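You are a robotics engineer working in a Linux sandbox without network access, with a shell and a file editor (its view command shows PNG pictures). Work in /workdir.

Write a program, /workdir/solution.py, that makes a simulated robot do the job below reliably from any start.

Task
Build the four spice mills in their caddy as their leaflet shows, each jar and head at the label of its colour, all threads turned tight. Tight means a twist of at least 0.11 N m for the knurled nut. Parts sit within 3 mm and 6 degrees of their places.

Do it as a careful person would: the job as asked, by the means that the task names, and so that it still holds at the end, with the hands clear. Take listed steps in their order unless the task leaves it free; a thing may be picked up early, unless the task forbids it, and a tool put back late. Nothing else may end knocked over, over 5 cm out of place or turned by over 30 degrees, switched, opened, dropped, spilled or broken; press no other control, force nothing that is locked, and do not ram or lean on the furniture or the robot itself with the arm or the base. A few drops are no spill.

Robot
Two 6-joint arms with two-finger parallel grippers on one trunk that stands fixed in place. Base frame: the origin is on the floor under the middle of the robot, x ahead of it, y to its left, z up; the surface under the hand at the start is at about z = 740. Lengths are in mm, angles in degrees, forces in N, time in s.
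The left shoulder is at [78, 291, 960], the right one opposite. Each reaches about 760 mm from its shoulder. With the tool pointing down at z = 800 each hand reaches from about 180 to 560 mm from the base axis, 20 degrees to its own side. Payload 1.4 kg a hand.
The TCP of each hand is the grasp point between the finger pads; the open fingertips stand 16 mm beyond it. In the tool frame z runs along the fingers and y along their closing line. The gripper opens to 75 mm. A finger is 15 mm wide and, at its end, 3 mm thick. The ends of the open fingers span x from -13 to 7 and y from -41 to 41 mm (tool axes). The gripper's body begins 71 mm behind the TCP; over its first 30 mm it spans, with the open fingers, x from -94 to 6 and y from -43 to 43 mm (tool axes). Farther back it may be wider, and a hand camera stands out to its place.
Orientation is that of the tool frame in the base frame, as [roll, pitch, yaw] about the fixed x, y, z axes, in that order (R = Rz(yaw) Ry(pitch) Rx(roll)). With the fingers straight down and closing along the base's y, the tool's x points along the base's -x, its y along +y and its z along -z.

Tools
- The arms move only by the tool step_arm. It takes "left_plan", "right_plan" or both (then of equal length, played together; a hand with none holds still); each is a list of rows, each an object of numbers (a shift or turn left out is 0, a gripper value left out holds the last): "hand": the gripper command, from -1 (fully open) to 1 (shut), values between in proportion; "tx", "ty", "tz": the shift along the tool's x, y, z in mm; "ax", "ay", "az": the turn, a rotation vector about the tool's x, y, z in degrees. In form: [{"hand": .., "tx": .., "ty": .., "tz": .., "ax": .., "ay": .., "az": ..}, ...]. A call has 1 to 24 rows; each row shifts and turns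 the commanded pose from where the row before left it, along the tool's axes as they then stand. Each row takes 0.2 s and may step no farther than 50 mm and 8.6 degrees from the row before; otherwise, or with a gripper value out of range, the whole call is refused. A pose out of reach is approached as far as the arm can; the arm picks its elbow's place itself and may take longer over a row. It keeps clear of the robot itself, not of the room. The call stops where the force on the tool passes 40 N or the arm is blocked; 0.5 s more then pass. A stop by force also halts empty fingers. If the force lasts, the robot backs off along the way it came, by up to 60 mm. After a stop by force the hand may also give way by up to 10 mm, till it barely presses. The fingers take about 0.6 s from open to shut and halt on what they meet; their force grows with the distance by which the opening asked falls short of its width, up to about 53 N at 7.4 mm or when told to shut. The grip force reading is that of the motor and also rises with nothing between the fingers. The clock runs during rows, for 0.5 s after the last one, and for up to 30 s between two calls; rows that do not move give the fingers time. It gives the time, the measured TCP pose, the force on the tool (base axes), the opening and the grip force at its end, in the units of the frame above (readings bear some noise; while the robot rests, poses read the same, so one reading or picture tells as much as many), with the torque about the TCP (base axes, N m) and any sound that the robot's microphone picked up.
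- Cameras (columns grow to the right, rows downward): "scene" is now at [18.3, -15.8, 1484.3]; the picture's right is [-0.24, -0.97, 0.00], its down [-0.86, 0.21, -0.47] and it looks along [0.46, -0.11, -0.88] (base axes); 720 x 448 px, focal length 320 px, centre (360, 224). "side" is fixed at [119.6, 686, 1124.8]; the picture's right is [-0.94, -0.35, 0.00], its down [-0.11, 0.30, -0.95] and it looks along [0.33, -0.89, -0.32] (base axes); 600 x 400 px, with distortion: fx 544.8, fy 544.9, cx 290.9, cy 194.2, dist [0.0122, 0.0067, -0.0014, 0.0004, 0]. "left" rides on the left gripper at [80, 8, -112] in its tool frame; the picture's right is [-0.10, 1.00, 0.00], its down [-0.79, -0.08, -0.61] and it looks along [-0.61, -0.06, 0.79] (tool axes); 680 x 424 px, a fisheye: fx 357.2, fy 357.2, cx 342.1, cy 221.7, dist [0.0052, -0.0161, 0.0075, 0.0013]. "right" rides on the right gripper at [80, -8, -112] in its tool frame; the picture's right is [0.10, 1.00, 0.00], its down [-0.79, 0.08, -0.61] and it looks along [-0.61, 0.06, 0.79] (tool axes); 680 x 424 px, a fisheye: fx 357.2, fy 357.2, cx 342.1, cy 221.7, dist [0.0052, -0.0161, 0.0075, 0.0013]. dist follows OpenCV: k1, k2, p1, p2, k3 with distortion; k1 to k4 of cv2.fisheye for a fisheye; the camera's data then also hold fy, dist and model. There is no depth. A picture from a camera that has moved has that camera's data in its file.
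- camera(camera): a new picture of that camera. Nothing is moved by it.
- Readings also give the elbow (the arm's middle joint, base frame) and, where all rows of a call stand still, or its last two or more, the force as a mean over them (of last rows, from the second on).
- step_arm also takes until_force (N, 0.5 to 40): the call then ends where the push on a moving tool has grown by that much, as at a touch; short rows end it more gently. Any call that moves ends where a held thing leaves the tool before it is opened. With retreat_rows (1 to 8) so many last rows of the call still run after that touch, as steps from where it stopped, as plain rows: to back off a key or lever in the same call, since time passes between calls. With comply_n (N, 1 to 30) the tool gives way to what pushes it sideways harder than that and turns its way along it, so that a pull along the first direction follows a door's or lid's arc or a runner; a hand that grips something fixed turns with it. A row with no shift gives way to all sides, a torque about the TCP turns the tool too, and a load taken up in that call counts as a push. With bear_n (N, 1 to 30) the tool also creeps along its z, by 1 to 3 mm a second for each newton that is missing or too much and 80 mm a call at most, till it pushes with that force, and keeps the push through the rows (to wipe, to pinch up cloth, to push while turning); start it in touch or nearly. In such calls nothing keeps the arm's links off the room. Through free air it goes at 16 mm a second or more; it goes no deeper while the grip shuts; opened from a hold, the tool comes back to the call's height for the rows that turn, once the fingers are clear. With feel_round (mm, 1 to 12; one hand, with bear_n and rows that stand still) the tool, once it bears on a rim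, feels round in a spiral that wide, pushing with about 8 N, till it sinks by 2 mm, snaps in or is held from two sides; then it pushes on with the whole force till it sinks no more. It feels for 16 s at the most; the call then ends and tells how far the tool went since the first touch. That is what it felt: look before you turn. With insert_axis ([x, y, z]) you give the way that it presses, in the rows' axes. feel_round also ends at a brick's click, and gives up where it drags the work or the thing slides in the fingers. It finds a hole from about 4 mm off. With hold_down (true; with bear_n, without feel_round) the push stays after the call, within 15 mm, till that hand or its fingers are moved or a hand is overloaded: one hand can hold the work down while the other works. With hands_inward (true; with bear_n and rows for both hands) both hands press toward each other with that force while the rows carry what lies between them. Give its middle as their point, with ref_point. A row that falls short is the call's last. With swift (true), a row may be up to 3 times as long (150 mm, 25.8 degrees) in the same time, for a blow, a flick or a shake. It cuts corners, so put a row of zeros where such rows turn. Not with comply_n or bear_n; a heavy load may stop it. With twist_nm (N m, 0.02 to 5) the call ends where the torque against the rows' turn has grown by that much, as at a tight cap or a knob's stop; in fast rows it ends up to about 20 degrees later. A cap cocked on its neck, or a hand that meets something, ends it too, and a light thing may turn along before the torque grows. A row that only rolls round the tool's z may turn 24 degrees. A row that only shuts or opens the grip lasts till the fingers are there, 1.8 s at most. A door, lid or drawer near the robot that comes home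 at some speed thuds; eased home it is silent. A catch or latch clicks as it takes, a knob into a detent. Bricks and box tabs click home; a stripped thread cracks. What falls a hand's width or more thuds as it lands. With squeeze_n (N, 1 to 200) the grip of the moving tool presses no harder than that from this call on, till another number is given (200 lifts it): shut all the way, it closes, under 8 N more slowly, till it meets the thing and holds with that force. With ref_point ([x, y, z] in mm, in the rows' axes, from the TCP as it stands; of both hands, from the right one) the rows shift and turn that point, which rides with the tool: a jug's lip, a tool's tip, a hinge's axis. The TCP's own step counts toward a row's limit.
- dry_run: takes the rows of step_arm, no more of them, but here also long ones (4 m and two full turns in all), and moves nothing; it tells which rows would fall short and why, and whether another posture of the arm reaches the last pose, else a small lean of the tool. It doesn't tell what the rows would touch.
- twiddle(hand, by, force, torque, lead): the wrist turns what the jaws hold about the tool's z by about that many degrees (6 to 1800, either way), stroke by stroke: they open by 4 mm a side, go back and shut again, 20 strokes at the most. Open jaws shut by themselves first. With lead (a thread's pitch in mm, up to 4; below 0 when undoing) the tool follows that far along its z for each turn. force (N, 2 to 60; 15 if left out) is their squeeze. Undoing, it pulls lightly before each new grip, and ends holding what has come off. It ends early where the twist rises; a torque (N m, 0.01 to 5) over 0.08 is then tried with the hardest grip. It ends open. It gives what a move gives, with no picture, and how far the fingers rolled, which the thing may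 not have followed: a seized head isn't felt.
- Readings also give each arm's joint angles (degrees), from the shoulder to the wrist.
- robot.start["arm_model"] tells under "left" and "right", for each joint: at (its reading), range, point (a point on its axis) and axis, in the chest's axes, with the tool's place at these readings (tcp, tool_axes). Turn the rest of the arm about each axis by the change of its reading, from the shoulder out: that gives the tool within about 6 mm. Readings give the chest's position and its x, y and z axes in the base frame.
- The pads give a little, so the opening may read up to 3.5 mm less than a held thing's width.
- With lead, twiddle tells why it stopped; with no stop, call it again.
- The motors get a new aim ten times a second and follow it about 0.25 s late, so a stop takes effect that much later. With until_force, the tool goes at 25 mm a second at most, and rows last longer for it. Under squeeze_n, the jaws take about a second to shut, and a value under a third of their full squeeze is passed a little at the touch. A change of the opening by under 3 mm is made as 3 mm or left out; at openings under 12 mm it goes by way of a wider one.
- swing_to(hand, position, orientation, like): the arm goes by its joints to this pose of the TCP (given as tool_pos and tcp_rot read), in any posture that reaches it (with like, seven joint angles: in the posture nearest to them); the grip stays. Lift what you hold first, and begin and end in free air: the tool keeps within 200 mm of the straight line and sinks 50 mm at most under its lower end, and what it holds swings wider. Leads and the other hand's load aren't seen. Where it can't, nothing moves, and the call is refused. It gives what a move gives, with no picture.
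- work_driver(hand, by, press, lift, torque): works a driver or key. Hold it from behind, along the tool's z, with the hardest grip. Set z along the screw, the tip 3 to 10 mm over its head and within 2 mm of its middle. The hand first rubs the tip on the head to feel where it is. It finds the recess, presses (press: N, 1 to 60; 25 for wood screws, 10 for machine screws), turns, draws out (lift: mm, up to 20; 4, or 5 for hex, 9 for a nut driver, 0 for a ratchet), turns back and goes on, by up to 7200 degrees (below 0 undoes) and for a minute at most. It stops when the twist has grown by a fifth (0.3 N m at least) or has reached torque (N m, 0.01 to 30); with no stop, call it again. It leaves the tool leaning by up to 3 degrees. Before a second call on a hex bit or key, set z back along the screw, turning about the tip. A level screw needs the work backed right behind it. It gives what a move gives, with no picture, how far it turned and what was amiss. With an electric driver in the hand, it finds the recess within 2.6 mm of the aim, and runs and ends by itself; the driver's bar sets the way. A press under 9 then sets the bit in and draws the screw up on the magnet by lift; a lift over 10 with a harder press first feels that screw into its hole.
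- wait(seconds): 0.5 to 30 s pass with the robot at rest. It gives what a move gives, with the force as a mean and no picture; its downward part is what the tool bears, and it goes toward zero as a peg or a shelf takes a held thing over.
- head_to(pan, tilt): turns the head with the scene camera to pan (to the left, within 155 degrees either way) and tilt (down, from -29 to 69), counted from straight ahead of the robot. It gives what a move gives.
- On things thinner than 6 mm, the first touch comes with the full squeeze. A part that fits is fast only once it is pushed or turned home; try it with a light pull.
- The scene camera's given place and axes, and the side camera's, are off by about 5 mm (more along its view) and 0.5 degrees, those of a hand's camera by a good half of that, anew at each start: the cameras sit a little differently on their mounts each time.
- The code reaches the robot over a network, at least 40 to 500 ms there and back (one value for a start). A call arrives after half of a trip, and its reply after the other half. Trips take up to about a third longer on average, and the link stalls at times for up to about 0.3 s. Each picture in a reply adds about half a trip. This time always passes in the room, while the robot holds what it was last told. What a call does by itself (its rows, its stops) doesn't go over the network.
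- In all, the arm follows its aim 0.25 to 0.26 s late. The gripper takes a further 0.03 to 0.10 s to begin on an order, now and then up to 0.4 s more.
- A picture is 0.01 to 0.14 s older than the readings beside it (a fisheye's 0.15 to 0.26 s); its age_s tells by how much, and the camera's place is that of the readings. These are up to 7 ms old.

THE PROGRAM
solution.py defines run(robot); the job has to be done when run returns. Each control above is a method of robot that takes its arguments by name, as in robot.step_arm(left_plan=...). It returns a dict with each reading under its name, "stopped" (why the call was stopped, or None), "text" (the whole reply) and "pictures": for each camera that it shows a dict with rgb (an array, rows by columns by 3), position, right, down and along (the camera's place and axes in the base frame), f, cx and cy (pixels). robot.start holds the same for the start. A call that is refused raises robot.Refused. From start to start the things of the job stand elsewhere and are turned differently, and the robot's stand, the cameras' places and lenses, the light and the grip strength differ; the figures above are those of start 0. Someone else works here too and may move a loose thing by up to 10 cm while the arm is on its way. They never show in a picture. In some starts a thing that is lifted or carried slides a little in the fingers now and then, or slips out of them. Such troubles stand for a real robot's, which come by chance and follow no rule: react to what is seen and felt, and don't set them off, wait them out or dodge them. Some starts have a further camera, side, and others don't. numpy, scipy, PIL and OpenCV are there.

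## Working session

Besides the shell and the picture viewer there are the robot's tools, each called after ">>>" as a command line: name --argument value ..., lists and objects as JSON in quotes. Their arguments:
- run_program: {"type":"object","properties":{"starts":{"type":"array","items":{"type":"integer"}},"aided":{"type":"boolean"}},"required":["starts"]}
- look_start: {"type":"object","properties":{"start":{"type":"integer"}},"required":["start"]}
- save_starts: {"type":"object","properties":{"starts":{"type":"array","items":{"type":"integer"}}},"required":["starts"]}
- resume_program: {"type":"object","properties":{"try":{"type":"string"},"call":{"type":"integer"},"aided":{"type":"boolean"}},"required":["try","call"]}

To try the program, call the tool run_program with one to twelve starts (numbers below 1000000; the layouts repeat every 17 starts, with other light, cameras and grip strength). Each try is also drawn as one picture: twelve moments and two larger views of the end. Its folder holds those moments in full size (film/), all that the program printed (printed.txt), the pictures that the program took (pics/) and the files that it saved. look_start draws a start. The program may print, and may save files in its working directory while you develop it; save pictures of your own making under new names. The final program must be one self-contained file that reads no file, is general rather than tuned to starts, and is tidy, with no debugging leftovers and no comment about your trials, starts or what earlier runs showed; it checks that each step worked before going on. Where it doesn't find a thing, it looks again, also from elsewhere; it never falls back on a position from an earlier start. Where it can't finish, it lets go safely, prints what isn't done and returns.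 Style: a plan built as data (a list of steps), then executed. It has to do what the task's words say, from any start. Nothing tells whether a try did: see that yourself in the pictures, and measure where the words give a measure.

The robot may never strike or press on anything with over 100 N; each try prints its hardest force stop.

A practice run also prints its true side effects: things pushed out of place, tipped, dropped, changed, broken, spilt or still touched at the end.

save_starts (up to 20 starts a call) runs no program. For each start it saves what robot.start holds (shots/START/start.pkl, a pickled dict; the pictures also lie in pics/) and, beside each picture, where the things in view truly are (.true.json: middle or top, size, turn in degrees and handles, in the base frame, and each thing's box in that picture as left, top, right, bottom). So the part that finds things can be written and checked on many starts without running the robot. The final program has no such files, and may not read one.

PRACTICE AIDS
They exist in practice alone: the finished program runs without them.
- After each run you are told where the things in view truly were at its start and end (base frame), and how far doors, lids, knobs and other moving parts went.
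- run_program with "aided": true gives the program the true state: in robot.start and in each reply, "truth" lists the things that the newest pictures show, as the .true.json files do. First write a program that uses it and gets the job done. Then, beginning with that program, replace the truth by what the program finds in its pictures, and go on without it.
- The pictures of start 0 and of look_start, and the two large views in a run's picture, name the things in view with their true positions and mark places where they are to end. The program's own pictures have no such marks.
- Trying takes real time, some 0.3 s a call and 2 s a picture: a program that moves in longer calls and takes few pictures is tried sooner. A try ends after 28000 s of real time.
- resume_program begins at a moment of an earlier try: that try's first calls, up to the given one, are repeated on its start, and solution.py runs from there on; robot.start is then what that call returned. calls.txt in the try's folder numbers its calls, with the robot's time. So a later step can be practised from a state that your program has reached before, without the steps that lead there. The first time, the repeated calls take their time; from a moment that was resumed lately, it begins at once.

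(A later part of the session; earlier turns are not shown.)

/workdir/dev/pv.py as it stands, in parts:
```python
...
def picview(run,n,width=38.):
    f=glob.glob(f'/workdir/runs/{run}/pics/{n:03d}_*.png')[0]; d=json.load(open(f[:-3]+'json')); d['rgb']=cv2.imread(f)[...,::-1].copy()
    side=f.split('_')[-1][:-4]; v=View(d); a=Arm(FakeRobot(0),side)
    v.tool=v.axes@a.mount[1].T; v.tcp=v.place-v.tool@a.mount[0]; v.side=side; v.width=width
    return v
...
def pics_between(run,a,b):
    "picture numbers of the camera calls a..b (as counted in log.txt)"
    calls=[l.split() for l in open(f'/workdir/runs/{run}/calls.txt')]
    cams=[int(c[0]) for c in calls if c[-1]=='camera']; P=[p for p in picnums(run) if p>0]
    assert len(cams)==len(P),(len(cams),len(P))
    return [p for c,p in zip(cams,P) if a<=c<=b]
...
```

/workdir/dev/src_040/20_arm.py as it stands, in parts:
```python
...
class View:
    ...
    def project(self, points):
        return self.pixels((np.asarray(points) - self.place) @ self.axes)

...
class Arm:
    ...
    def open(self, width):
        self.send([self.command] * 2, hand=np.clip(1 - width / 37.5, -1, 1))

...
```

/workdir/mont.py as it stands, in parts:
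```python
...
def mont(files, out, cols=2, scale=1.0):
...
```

View /workdir/v/a.png

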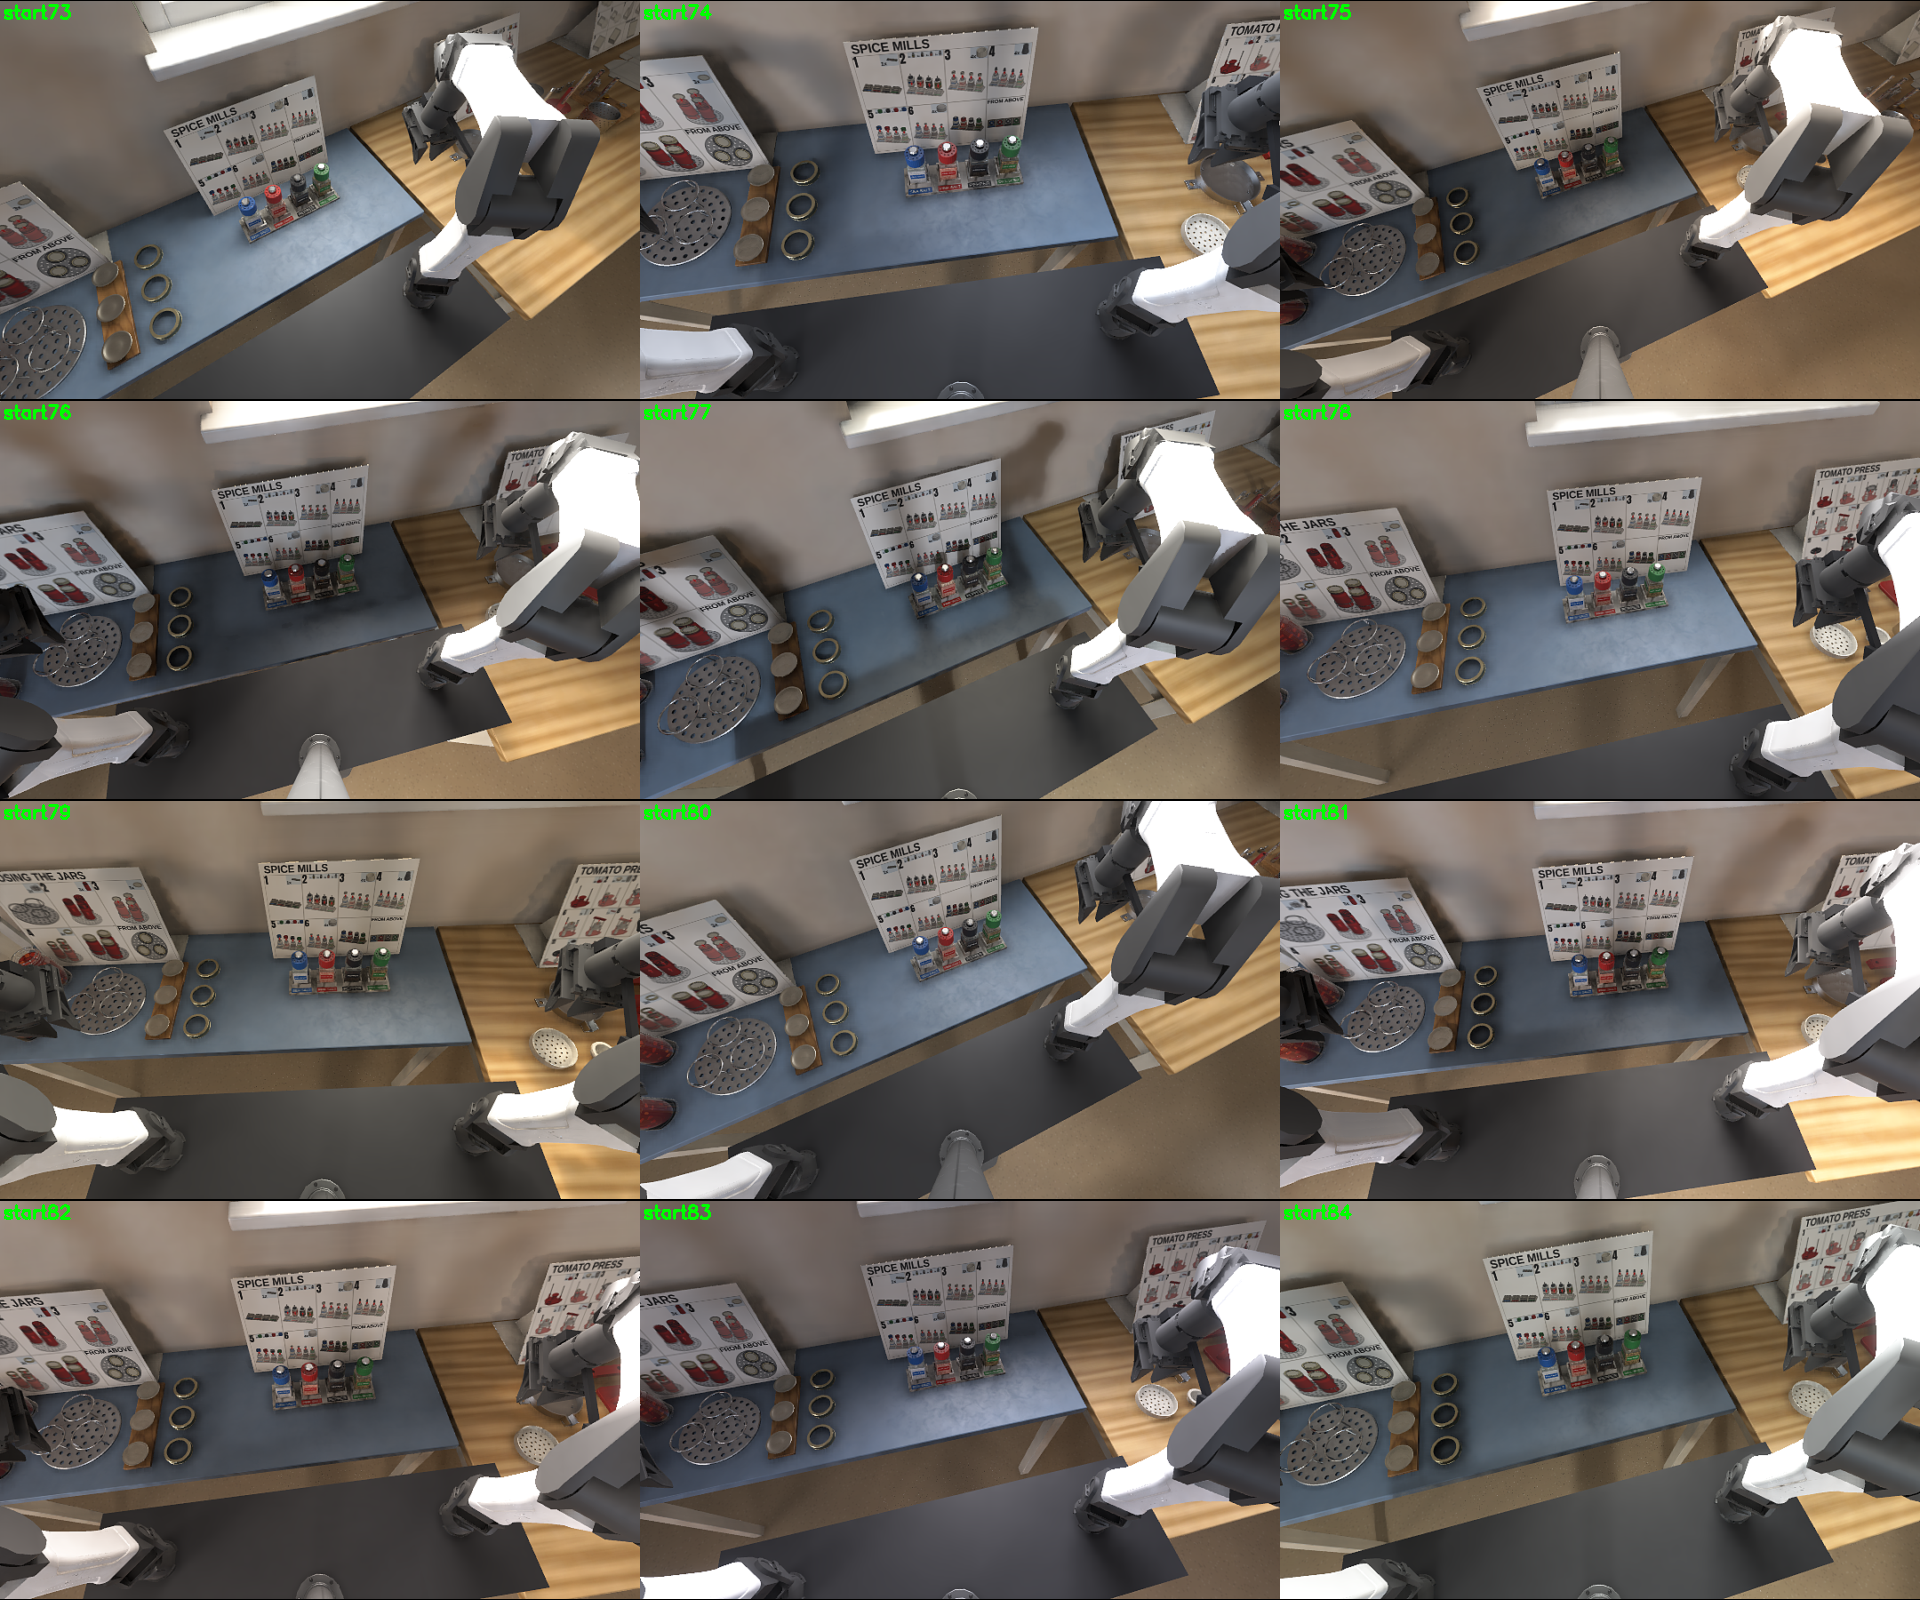

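View /workdir/v/b.png

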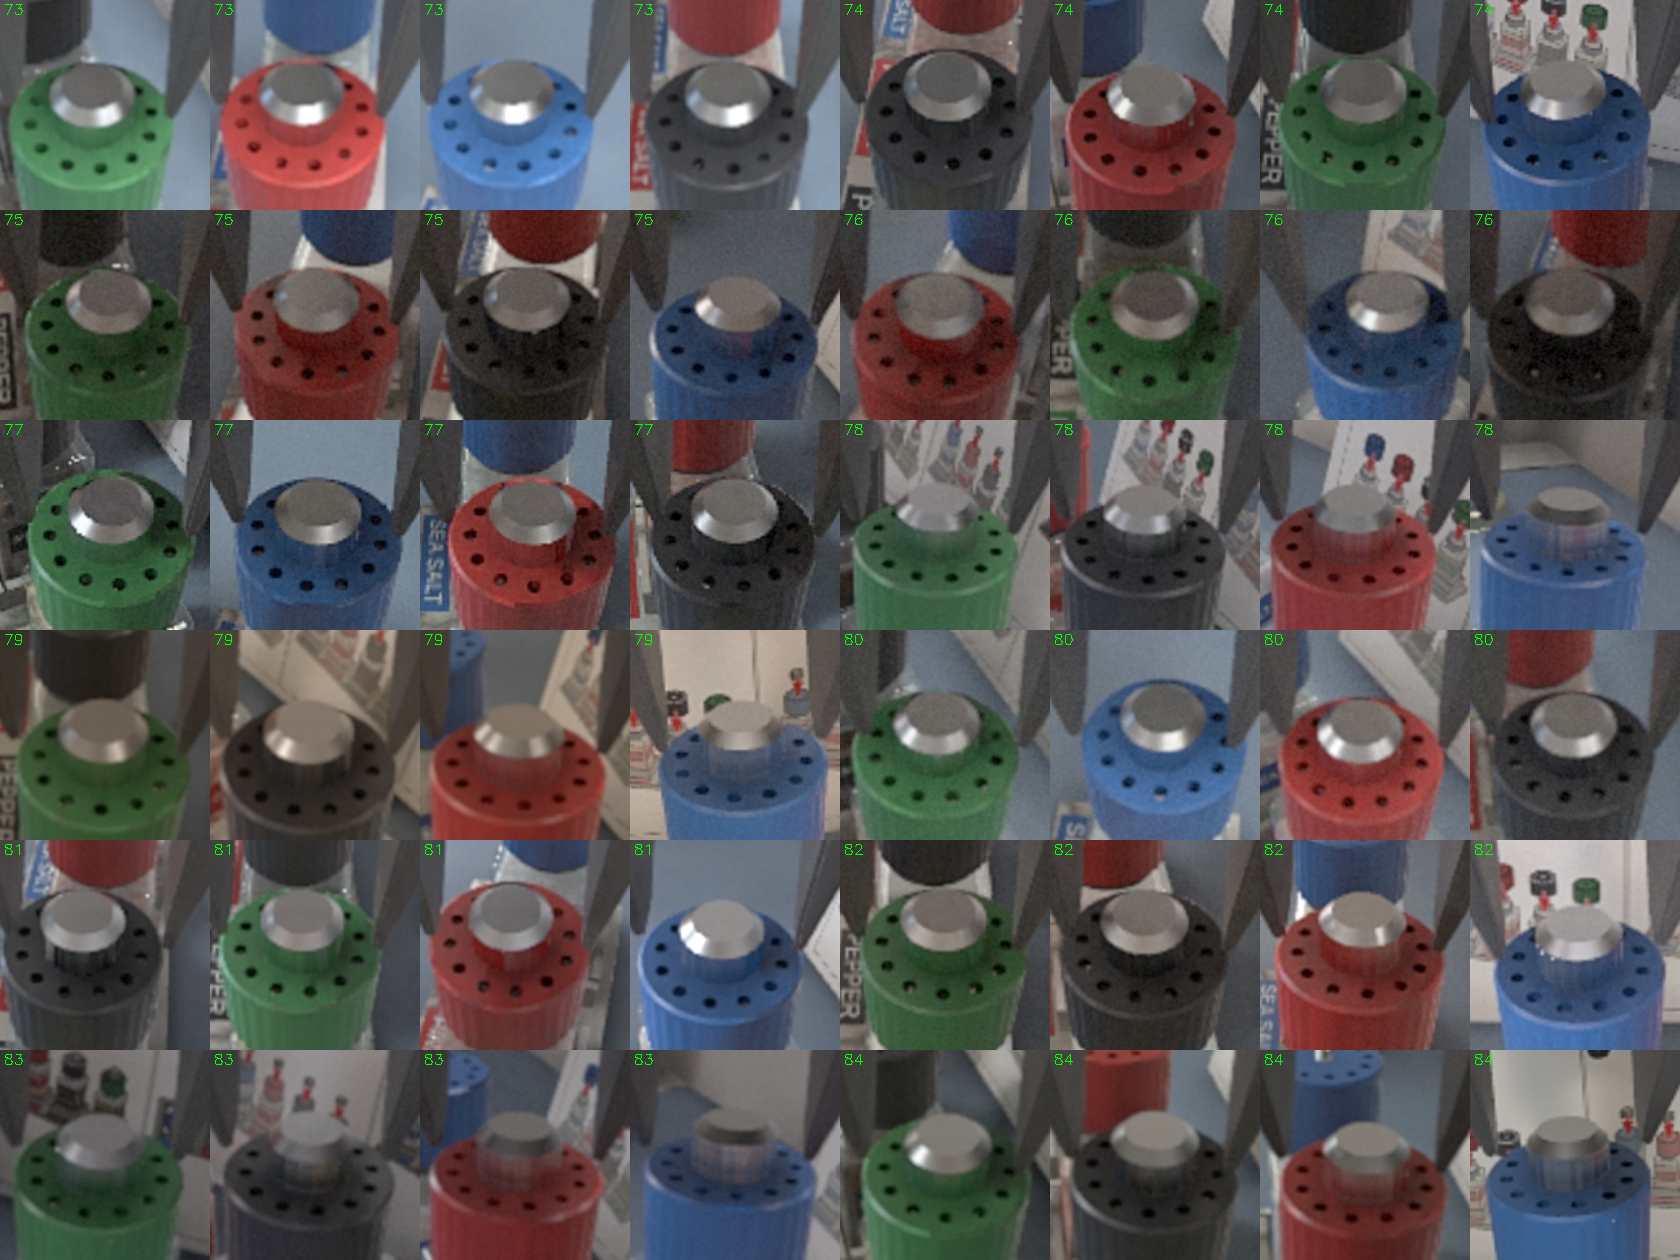

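```bash
cd /workdir; for r in 032 037 040; do echo == $r; cat runs/${r}_start*/printed.txt | grep -v "is tight\|All four" | sed 's/in row [0-9]*//; s/the \(left\|right\) arm was stopped: stopped  (.* hand)://; s/; the commanded.*//' | cut -c1-90 | sort | uniq -c; done; grep -h -B4 -A3 "TROUBLE" runs/032_start*/log.txt | grep -B4 -A3 "TROUBLE.*\(left the\|hold of the nut\)" | grep -c stroke; for s in 74 77 80 84; do echo $s; grep -v "step_arm$\|camera$\|swing_to$" runs/040_start$s/calls.txt | cut -c1-140 | head -5; done
```

```text
== 032
     12 done
      2 mount:  the held thing left the tool
      1 mount: the black head is not where it was
      1 mount: the black jar does not go in
      1 mount: the black jar sticks on its way in
      1 mount: the blue head does not go in
      2 mount: the ring is not where it was
      2 tighten:  the held thing left the tool
== 037
      1 Giving up: the nut has swung in the fingers
      1 Giving up: there is no way to stand the blue head on the table
      1 Giving up: there is no way to stand the red jar on the table
      1 Not done: the blue mill's head, the blue mill's nut, the red mill's nut, the black mill's 
      1 Not done: the blue mill's nut, the red mill's nut, the black mill's nut, tightening the gr
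      1 Not done: the blue mill's ring, the blue mill's cone, the blue mill's head, the blue mill'
      1 clear_way: the nut is not where it was
      1 mount:  the arm was blocked (arm near the robot's body)
      8 mount:  the held thing left the tool
      1 mount: a pose lies out of the right arm's reach
      1 mount: the black jar does not go in
      1 mount: the blue head cannot be found
      1 mount: the cone is not where it was
      1 mount: the fingers do not get down to the nut
      1 mount: the green jar does not go in
      2 mount: the nut cannot be found
      1 mount: the nut does not take its thread
      3 mount: the nut has swung in the fingers
      1 mount: the nut is not where it was
      1 mount: the red jar cannot be found
      2 mount: the red jar has swung in the fingers
      1 mount: the ring is not where it was
      5 mount: there is no way to stand the blue head on the table
      7 mount: there is no way to stand the red jar on the table
      2 tighten:  the held thing left the tool
      2 tighten: the fingers did not get hold of the nut
== 040
      6 mount:  the held thing left the tool
      1 mount: the black head is not where it was
      1 mount: the fingers do not get down to the ring
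      1 mount: the nut is not where it was
      5 tighten:  the held thing left the tool
      2 tighten: the fingers did not get hold of the nut
0
74
77
80
84
```

```bash
cd /workdir; for f in $(grep -l "tighten" runs/032_start*/printed.txt); do d=$(dirname $f); echo $d; grep -B7 -A14 "TROUBLE.*left the" $d/log.txt | grep "stroke\|TROUBLE\|seating\|TIGHTEN" | cut -c1-230; done; cd dev; cat > e_.py <<'EOF'
# where the arm was stopped in run 040: the pictures just before and after each stop (a stop is followed at once by swing_to)
from pv import *
I=[]
for s in (74,77,79,80,81,83,84):
    run=f'040_start{s}'; C=[l.split() for l in open(f'/workdir/runs/{run}/calls.txt')]
    for a,b,c,d in zip(C,C[1:],C[2:],C[3:]):
        if int(a[0])>90 and a[-1]=='step_arm' and b[-1]=='swing_to' and float(c[1])-float(b[1])<2.2 and c[-1]=='step_arm':
            n=int(a[0]); p=pics_between(run,n-12,n)[-1]; v=picview(run,p); q=pics_between(run,n,n+25)[0]
            print(s,n,'pic',p,v.tcp.round())
            c0=v.project(v.tcp+v.tool@[-1,0,14]).astype(int); im=v.rgb[c0[1]-90:c0[1]+70,c0[0]-80:c0[0]+80][::-1,::-1,::-1]
            im=cv2.resize((255*(im/255.)**.7).astype(np.uint8),(220,220)); cv2.putText(im,f'{s} {n}',(3,14),0,.5,(0,255,0)); I.append(im)
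mont(I,'/workdir/v/a.png',6)
EOF
python e_.py
```

```text
runs/032_start57
[702] TROUBLE the right arm was stopped: stopped in row 2 (right hand): the held thing left the tool; the commanded pose is now the measured one
[704] TIGHTEN right lean 15 68 arc 128 1.8
[706] seating nut [ 0.05 -0.02  0.18] height 4.19 slant 0.1 score 0.97
[709] seating nut [ 0.05 -0.01  0.19] height 4.38 slant 0.1 score 1.25
[711] stroke 4.38 35 twists [0.05] held [ 0.7  -0.    2.15] [-0.4  -1.29 -1.17] F[2.8 1.  0. ] Mz-0.02 w20.6 g31.2  F[-3.6 -3.2  0.2] Mz0.05 w20.6 g31.0 
[714] seating nut [ 0.05 -0.02 -0.44] height 3.94 slant 0.1 score 1.21
[719] stroke 3.94 35 twists [0.05] held [ 1.74 -0.    2.22] [ 0.93  0.95 -0.53] F[-2.  -2.   0.7] Mz0.01 w20.8 g30.9  F[-4.1 -3.4 -0.3] Mz0.05 w20.8 g31.2 
[722] seating nut [ 0.03 -0.01 -0.55] height 3.4 slant 0.1 score 1.21
[726] stroke 3.4 35 twists [0.02] held [ 1.62 -0.    0.8 ] [-0.17  0.27 -0.12] F[-2.6 -1.5  1. ] Mz-0.05 w20.7 g33.0  F[-4.4 -2.2 -0.2] Mz0.02 w20.7 g33.5 
[729] seating nut [ 0.07 -0.02 -0.32] height 3.07 slant 0.1 score 1.2
runs/032_start58
[1118] TROUBLE the right arm was stopped: stopped in row 4 (right hand): the held thing left the tool; the commanded pose is now the measured one
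[1120] TIGHTEN right lean 15 60 arc 97 2.5
[1122] seating nut [ 0.09 -0.05  0.29] height 0.11 slant 0.1 score 1.44
[1125] seating nut [ 0.12 -0.05 -0.11] height -0.0 slant 0.1 score 1.46
[1132] stroke -0.0 35 twists [0.27, 0.18, 0.25] held [-0.69 -0.    1.64] [ 0.38  0.28 -0.94] F[2.4 0.4 0.7] Mz0.02 w20.9 g32.7  F[-3.9 -3.7 -0.3] Mz0.25 w20.9 g31.4 
[1135] seating nut [ 0.08 -0.04 -0.16] height -0.16 slant 0.1 score 1.37
74 875 pic 929 [479. -33. 896.]
77 830 pic 886 [ 359. -402.  828.]
77 1056 pic 1117 [395.  46. 804.]
79 906 pic 959 [ 531. -115.  893.]
80 191 pic 217 [510. -22. 809.]
80 285 pic 319 [592.  68. 808.]
80 704 pic 754 [ 310. -188.  767.]
81 1183 pic 1240 [472.  -8. 897.]
83 458 pic 495 [572.  -4. 912.]
83 644 pic 692 [570.  -7. 879.]
83 819 pic 869 [ 570. -247.  893.]
83 961 pic 1017 [ 572. -170.  896.]
84 313 pic 354 [349. -38. 807.]
```

View /workdir/v/a.png

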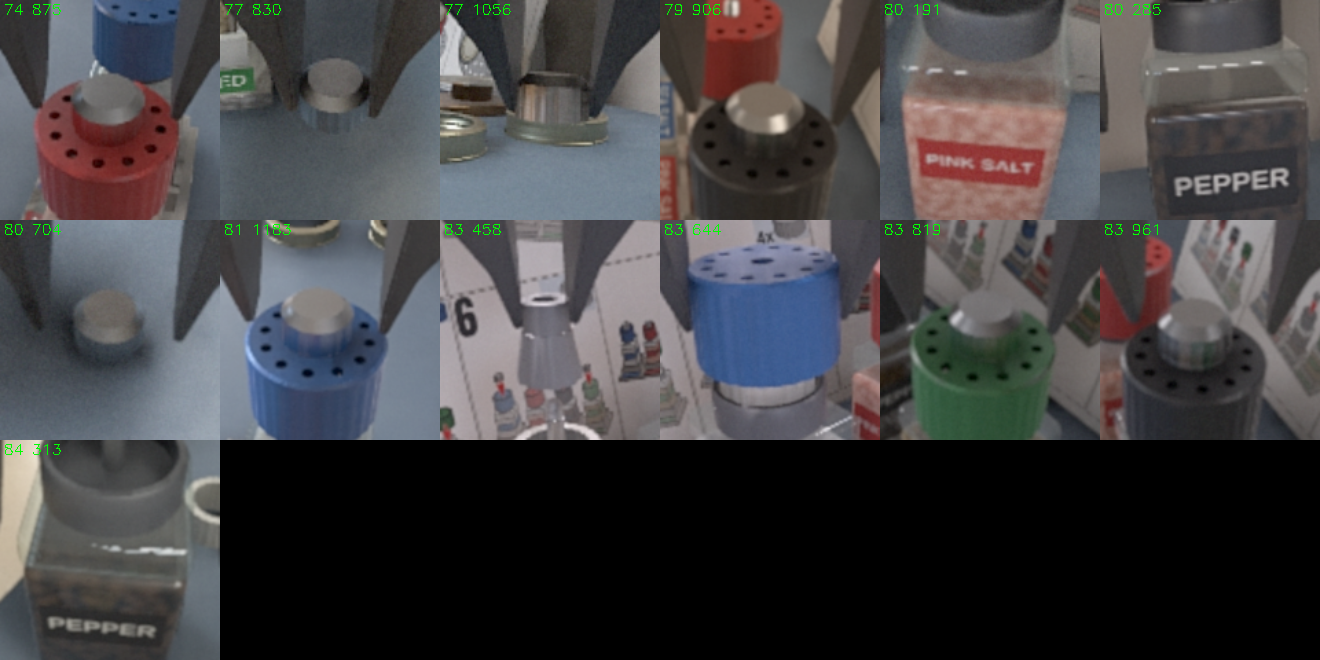

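```bash
cd /workdir; grep -n "#" solution.py | grep -v "# ------" | cut -c1-170; echo; grep -n -i "open(\|pickle\|truth\|debug\|sleep\|/workdir\|\.json" solution.py; echo; awk 'length>135' solution.py | wc -l; awk '{ if (length>m) m=length } END {print m}' solution.py; cat src/30_calib.py | head -90
```

```text
231:    # A moving joint trails its command by STICK; for each N m of weight it trails by RUB more and sinks by DROOP,
232:    # and for each N m of load it sinks by GIVE.
237:    # A link bends away from its motor by SAG (for each N m) and has PLAY.
649:# Solids: middle and half of the length, half width, rounding, bottom, top.
662:# The height and the radii of the circles on a standing part's top.
665:# The parts that may come to rest upside down.
980:    # Seen from the caddy: the work area, and the place and heading of what bounds it behind, left and right.
1088:# The height of the fingertips over a thing's foot, its width there, the opening, the squeeze and its mass (kg).
1093:# Leans (degrees) of the tool from the axis of a standing thing, of a lying one and of one that is upside down.
1286:# Poses for the first look round: TCP, heading, lean and sway.
1506:# What a part is aimed by, and its seat over that thing's foot; over the seat, the heights of its mouth, aim and release.
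1512:# How far off (mm) a thing may be at the first view of it, at the second and at the last.

410:    def open(self, width):
1768:        arm.open(min(GRIPS[goal.kind].width + 15, self.grip.opening))
1877:            arm.open(grip.opening)
2012:            arm.open(arm.width + 14)

0
135


# ---------------------------------------------------------------- calibration

def matched_rays(views):
    """Rays (camera axes) of features that two views share, with the numbers of the two views."""
    finder = cv2.SIFT_create(1200, contrastThreshold=0.02, enable_precise_upscale=True)
    features = []
    for view in views:
        points, codes = finder.detectAndCompute(cv2.cvtColor(view.rgb, cv2.COLOR_RGB2GRAY), view.clear())
        features.append((view.bearings([p.pt for p in points]), np.sqrt(codes / codes.sum(1, keepdims=True))))
    pairs, rays = [], []
    for i, (rays_i, codes_i) in enumerate(features):
        for j, (rays_j, codes_j) in enumerate(features[:i]):
            likeness = codes_i @ codes_j.T
            every, best = np.arange(len(codes_i)), likeness.argmax(1)
            top, mutual = likeness[every, best], likeness.argmax(0)[best] == every
            likeness[every, best] = 0
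            ratio = (1 - top) / (1.001 - likeness.max(1))
            kept = [k for k in np.argsort(ratio)[:150] if ratio[k] < 0.55 and mutual[k]]
            if len(kept) >= 12:
                pairs += [(i, j)] * len(kept)
                rays += [(rays_i[k], rays_j[best[k]]) for k in kept]
    return np.array(pairs), np.array(rays)


def calibrate(arms, views):
    """Fit each arm's joint offsets, camera mount and base so that the rays of shared features meet; gives where."""
    pairs, rays = matched_rays(views)
    if len(pairs) < 500:
        raise Trouble("the hand cameras see too little to calibrate the arms")
    doubts = [2 * DEG] * 6 + [3.0] * 3 + [0.3 * DEG] * 3 + [8.0] * 3 + [0.4 * DEG] * 2
    size = len(doubts)
    first = {side: size * k for k, side in enumerate(arms)}
    shared = size * len(arms)
    spread = np.r_[np.tile(doubts, len(arms)), np.tile([0.3] * 3 + [0.06 * DEG] * 3, len(views))]
    mounts = {side: arm.mount for side, arm in arms.items()}

    def camera(view, values):
        arm, (place, axes) = arms[view.side], mounts[view.side]
        arm.offsets = values[:6].copy()
        arm.mount = place + values[6:9], turn(values[9:12]) @ axes
        arm.chain.tilt = turn(np.r_[values[15:17], 0])
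        arm.chain.shift = arm.chain.points[1] - arm.chain.tilt @ arm.chain.points[1] + values[12:15]
        view.tcp, view.tool = arm.chain.pose(view.joints + arm.offsets)
        return view.tcp + view.tool @ arm.mount[0], view.tool @ arm.mount[1]

    def miss(base, a, b):
        across_a, across_b = np.cross(base, a), np.cross(base, b)
        return 357 * (across_a * b).sum(1) / np.sqrt((across_a ** 2 + across_b ** 2).sum(1) + 1e-9)

    x = np.zeros(len(spread))
    nudges = np.diag([0.01] * 3 + [1e-5] * 3)
    for scale in (30, 20, 12, 8, 5, 3, 2, 1.5, 1, 0.8, 0.6, 0.6, 0.6, 0.6, 0.6, 0.6):
        link = np.zeros((len(views), 6, len(x)))
        for k, view in enumerate(views):
            at, own = first[view.side], slice(shared + 6 * k, shared + 6 * k + 6)
            nudged = [camera(view, x[at:at + size] + step) for step in np.eye(size) * 1e-5]
            place, axes = camera(view, x[at:at + size])
            for n, (place2, axes2) in enumerate(nudged):
                link[k, :, at + n] = np.r_[place2 - place, turn_of(axes2 @ axes.T)] / 1e-5
            link[k, :, own] = np.eye(6) * (scale < 3)
            view.place, view.axes = place + x[own][:3], turn(x[own][3:]) @ axes
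        places, axes = np.array([v.place for v in views]), np.array([v.axes for v in views])
        a, b = np.einsum("nkij,nkj->kni", axes[pairs], rays)
        base = places[pairs[:, 1]] - places[pairs[:, 0]]
        error = miss(base, a, b)
        slopes = [(miss(base - n[:3], a + np.cross(n[3:], a), b) - error) / n.sum() for n in nudges]
        slopes += [(miss(base + n[:3], a, b + np.cross(n[3:], b)) - error) / n.sum() for n in nudges]
        normal = np.cross(a, b)
        reach = (np.cross(base, b) * normal).sum(1) / (normal ** 2).sum(1)
        height = places[pairs[:, 0], 2] + reach * a[:, 2]
        weight = ((reach > 80) & (reach < 1200) & (height > 600)) / (1 + (error / scale) ** 2) / scale
        slopes = np.array(slopes).T * weight[:, None]
        columns = (6 * pairs[:, :, None] + np.arange(6)).ravel()
        design = sparse.csr_matrix((slopes.ravel(), columns, 12 * np.arange(len(pairs) + 1)), (len(pairs), 6 * len(views)))
        link = link.reshape(-1, len(x))
        curvature = link.T @ ((design.T @ design) @ link) + np.diag(spread ** -2.0)
        x -= np.linalg.solve(curvature, link.T @ (design.T @ (error * weight)) + x / spread ** 2)
    agreeing = np.mean(np.abs(error) < 1)
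    DEV.update(x=x, agreeing=agreeing, pairs=pairs, error=error, points=places[pairs[:, 0]] + reach[:, None] * a, cov=np.linalg.inv(curvature))  #DEV
    sides = np.array([view.side for view in views])[pairs]
    across = np.mean(np.abs(error[sides[:, 0] != sides[:, 1]]) < 1)
    note('calibration', round(agreeing, 2), round(across, 2), np.degrees(x[:6]), np.degrees(x[17:23]), x[34:].reshape(-1, 6)[:, :3].std(0))  #DEV
    if min(agreeing, across) < 0.25:
        raise Trouble("the arms could not be calibrated")
    return (places[pairs[:, 0]] + reach[:, None] * a)[np.abs(error) < 0.5]
```

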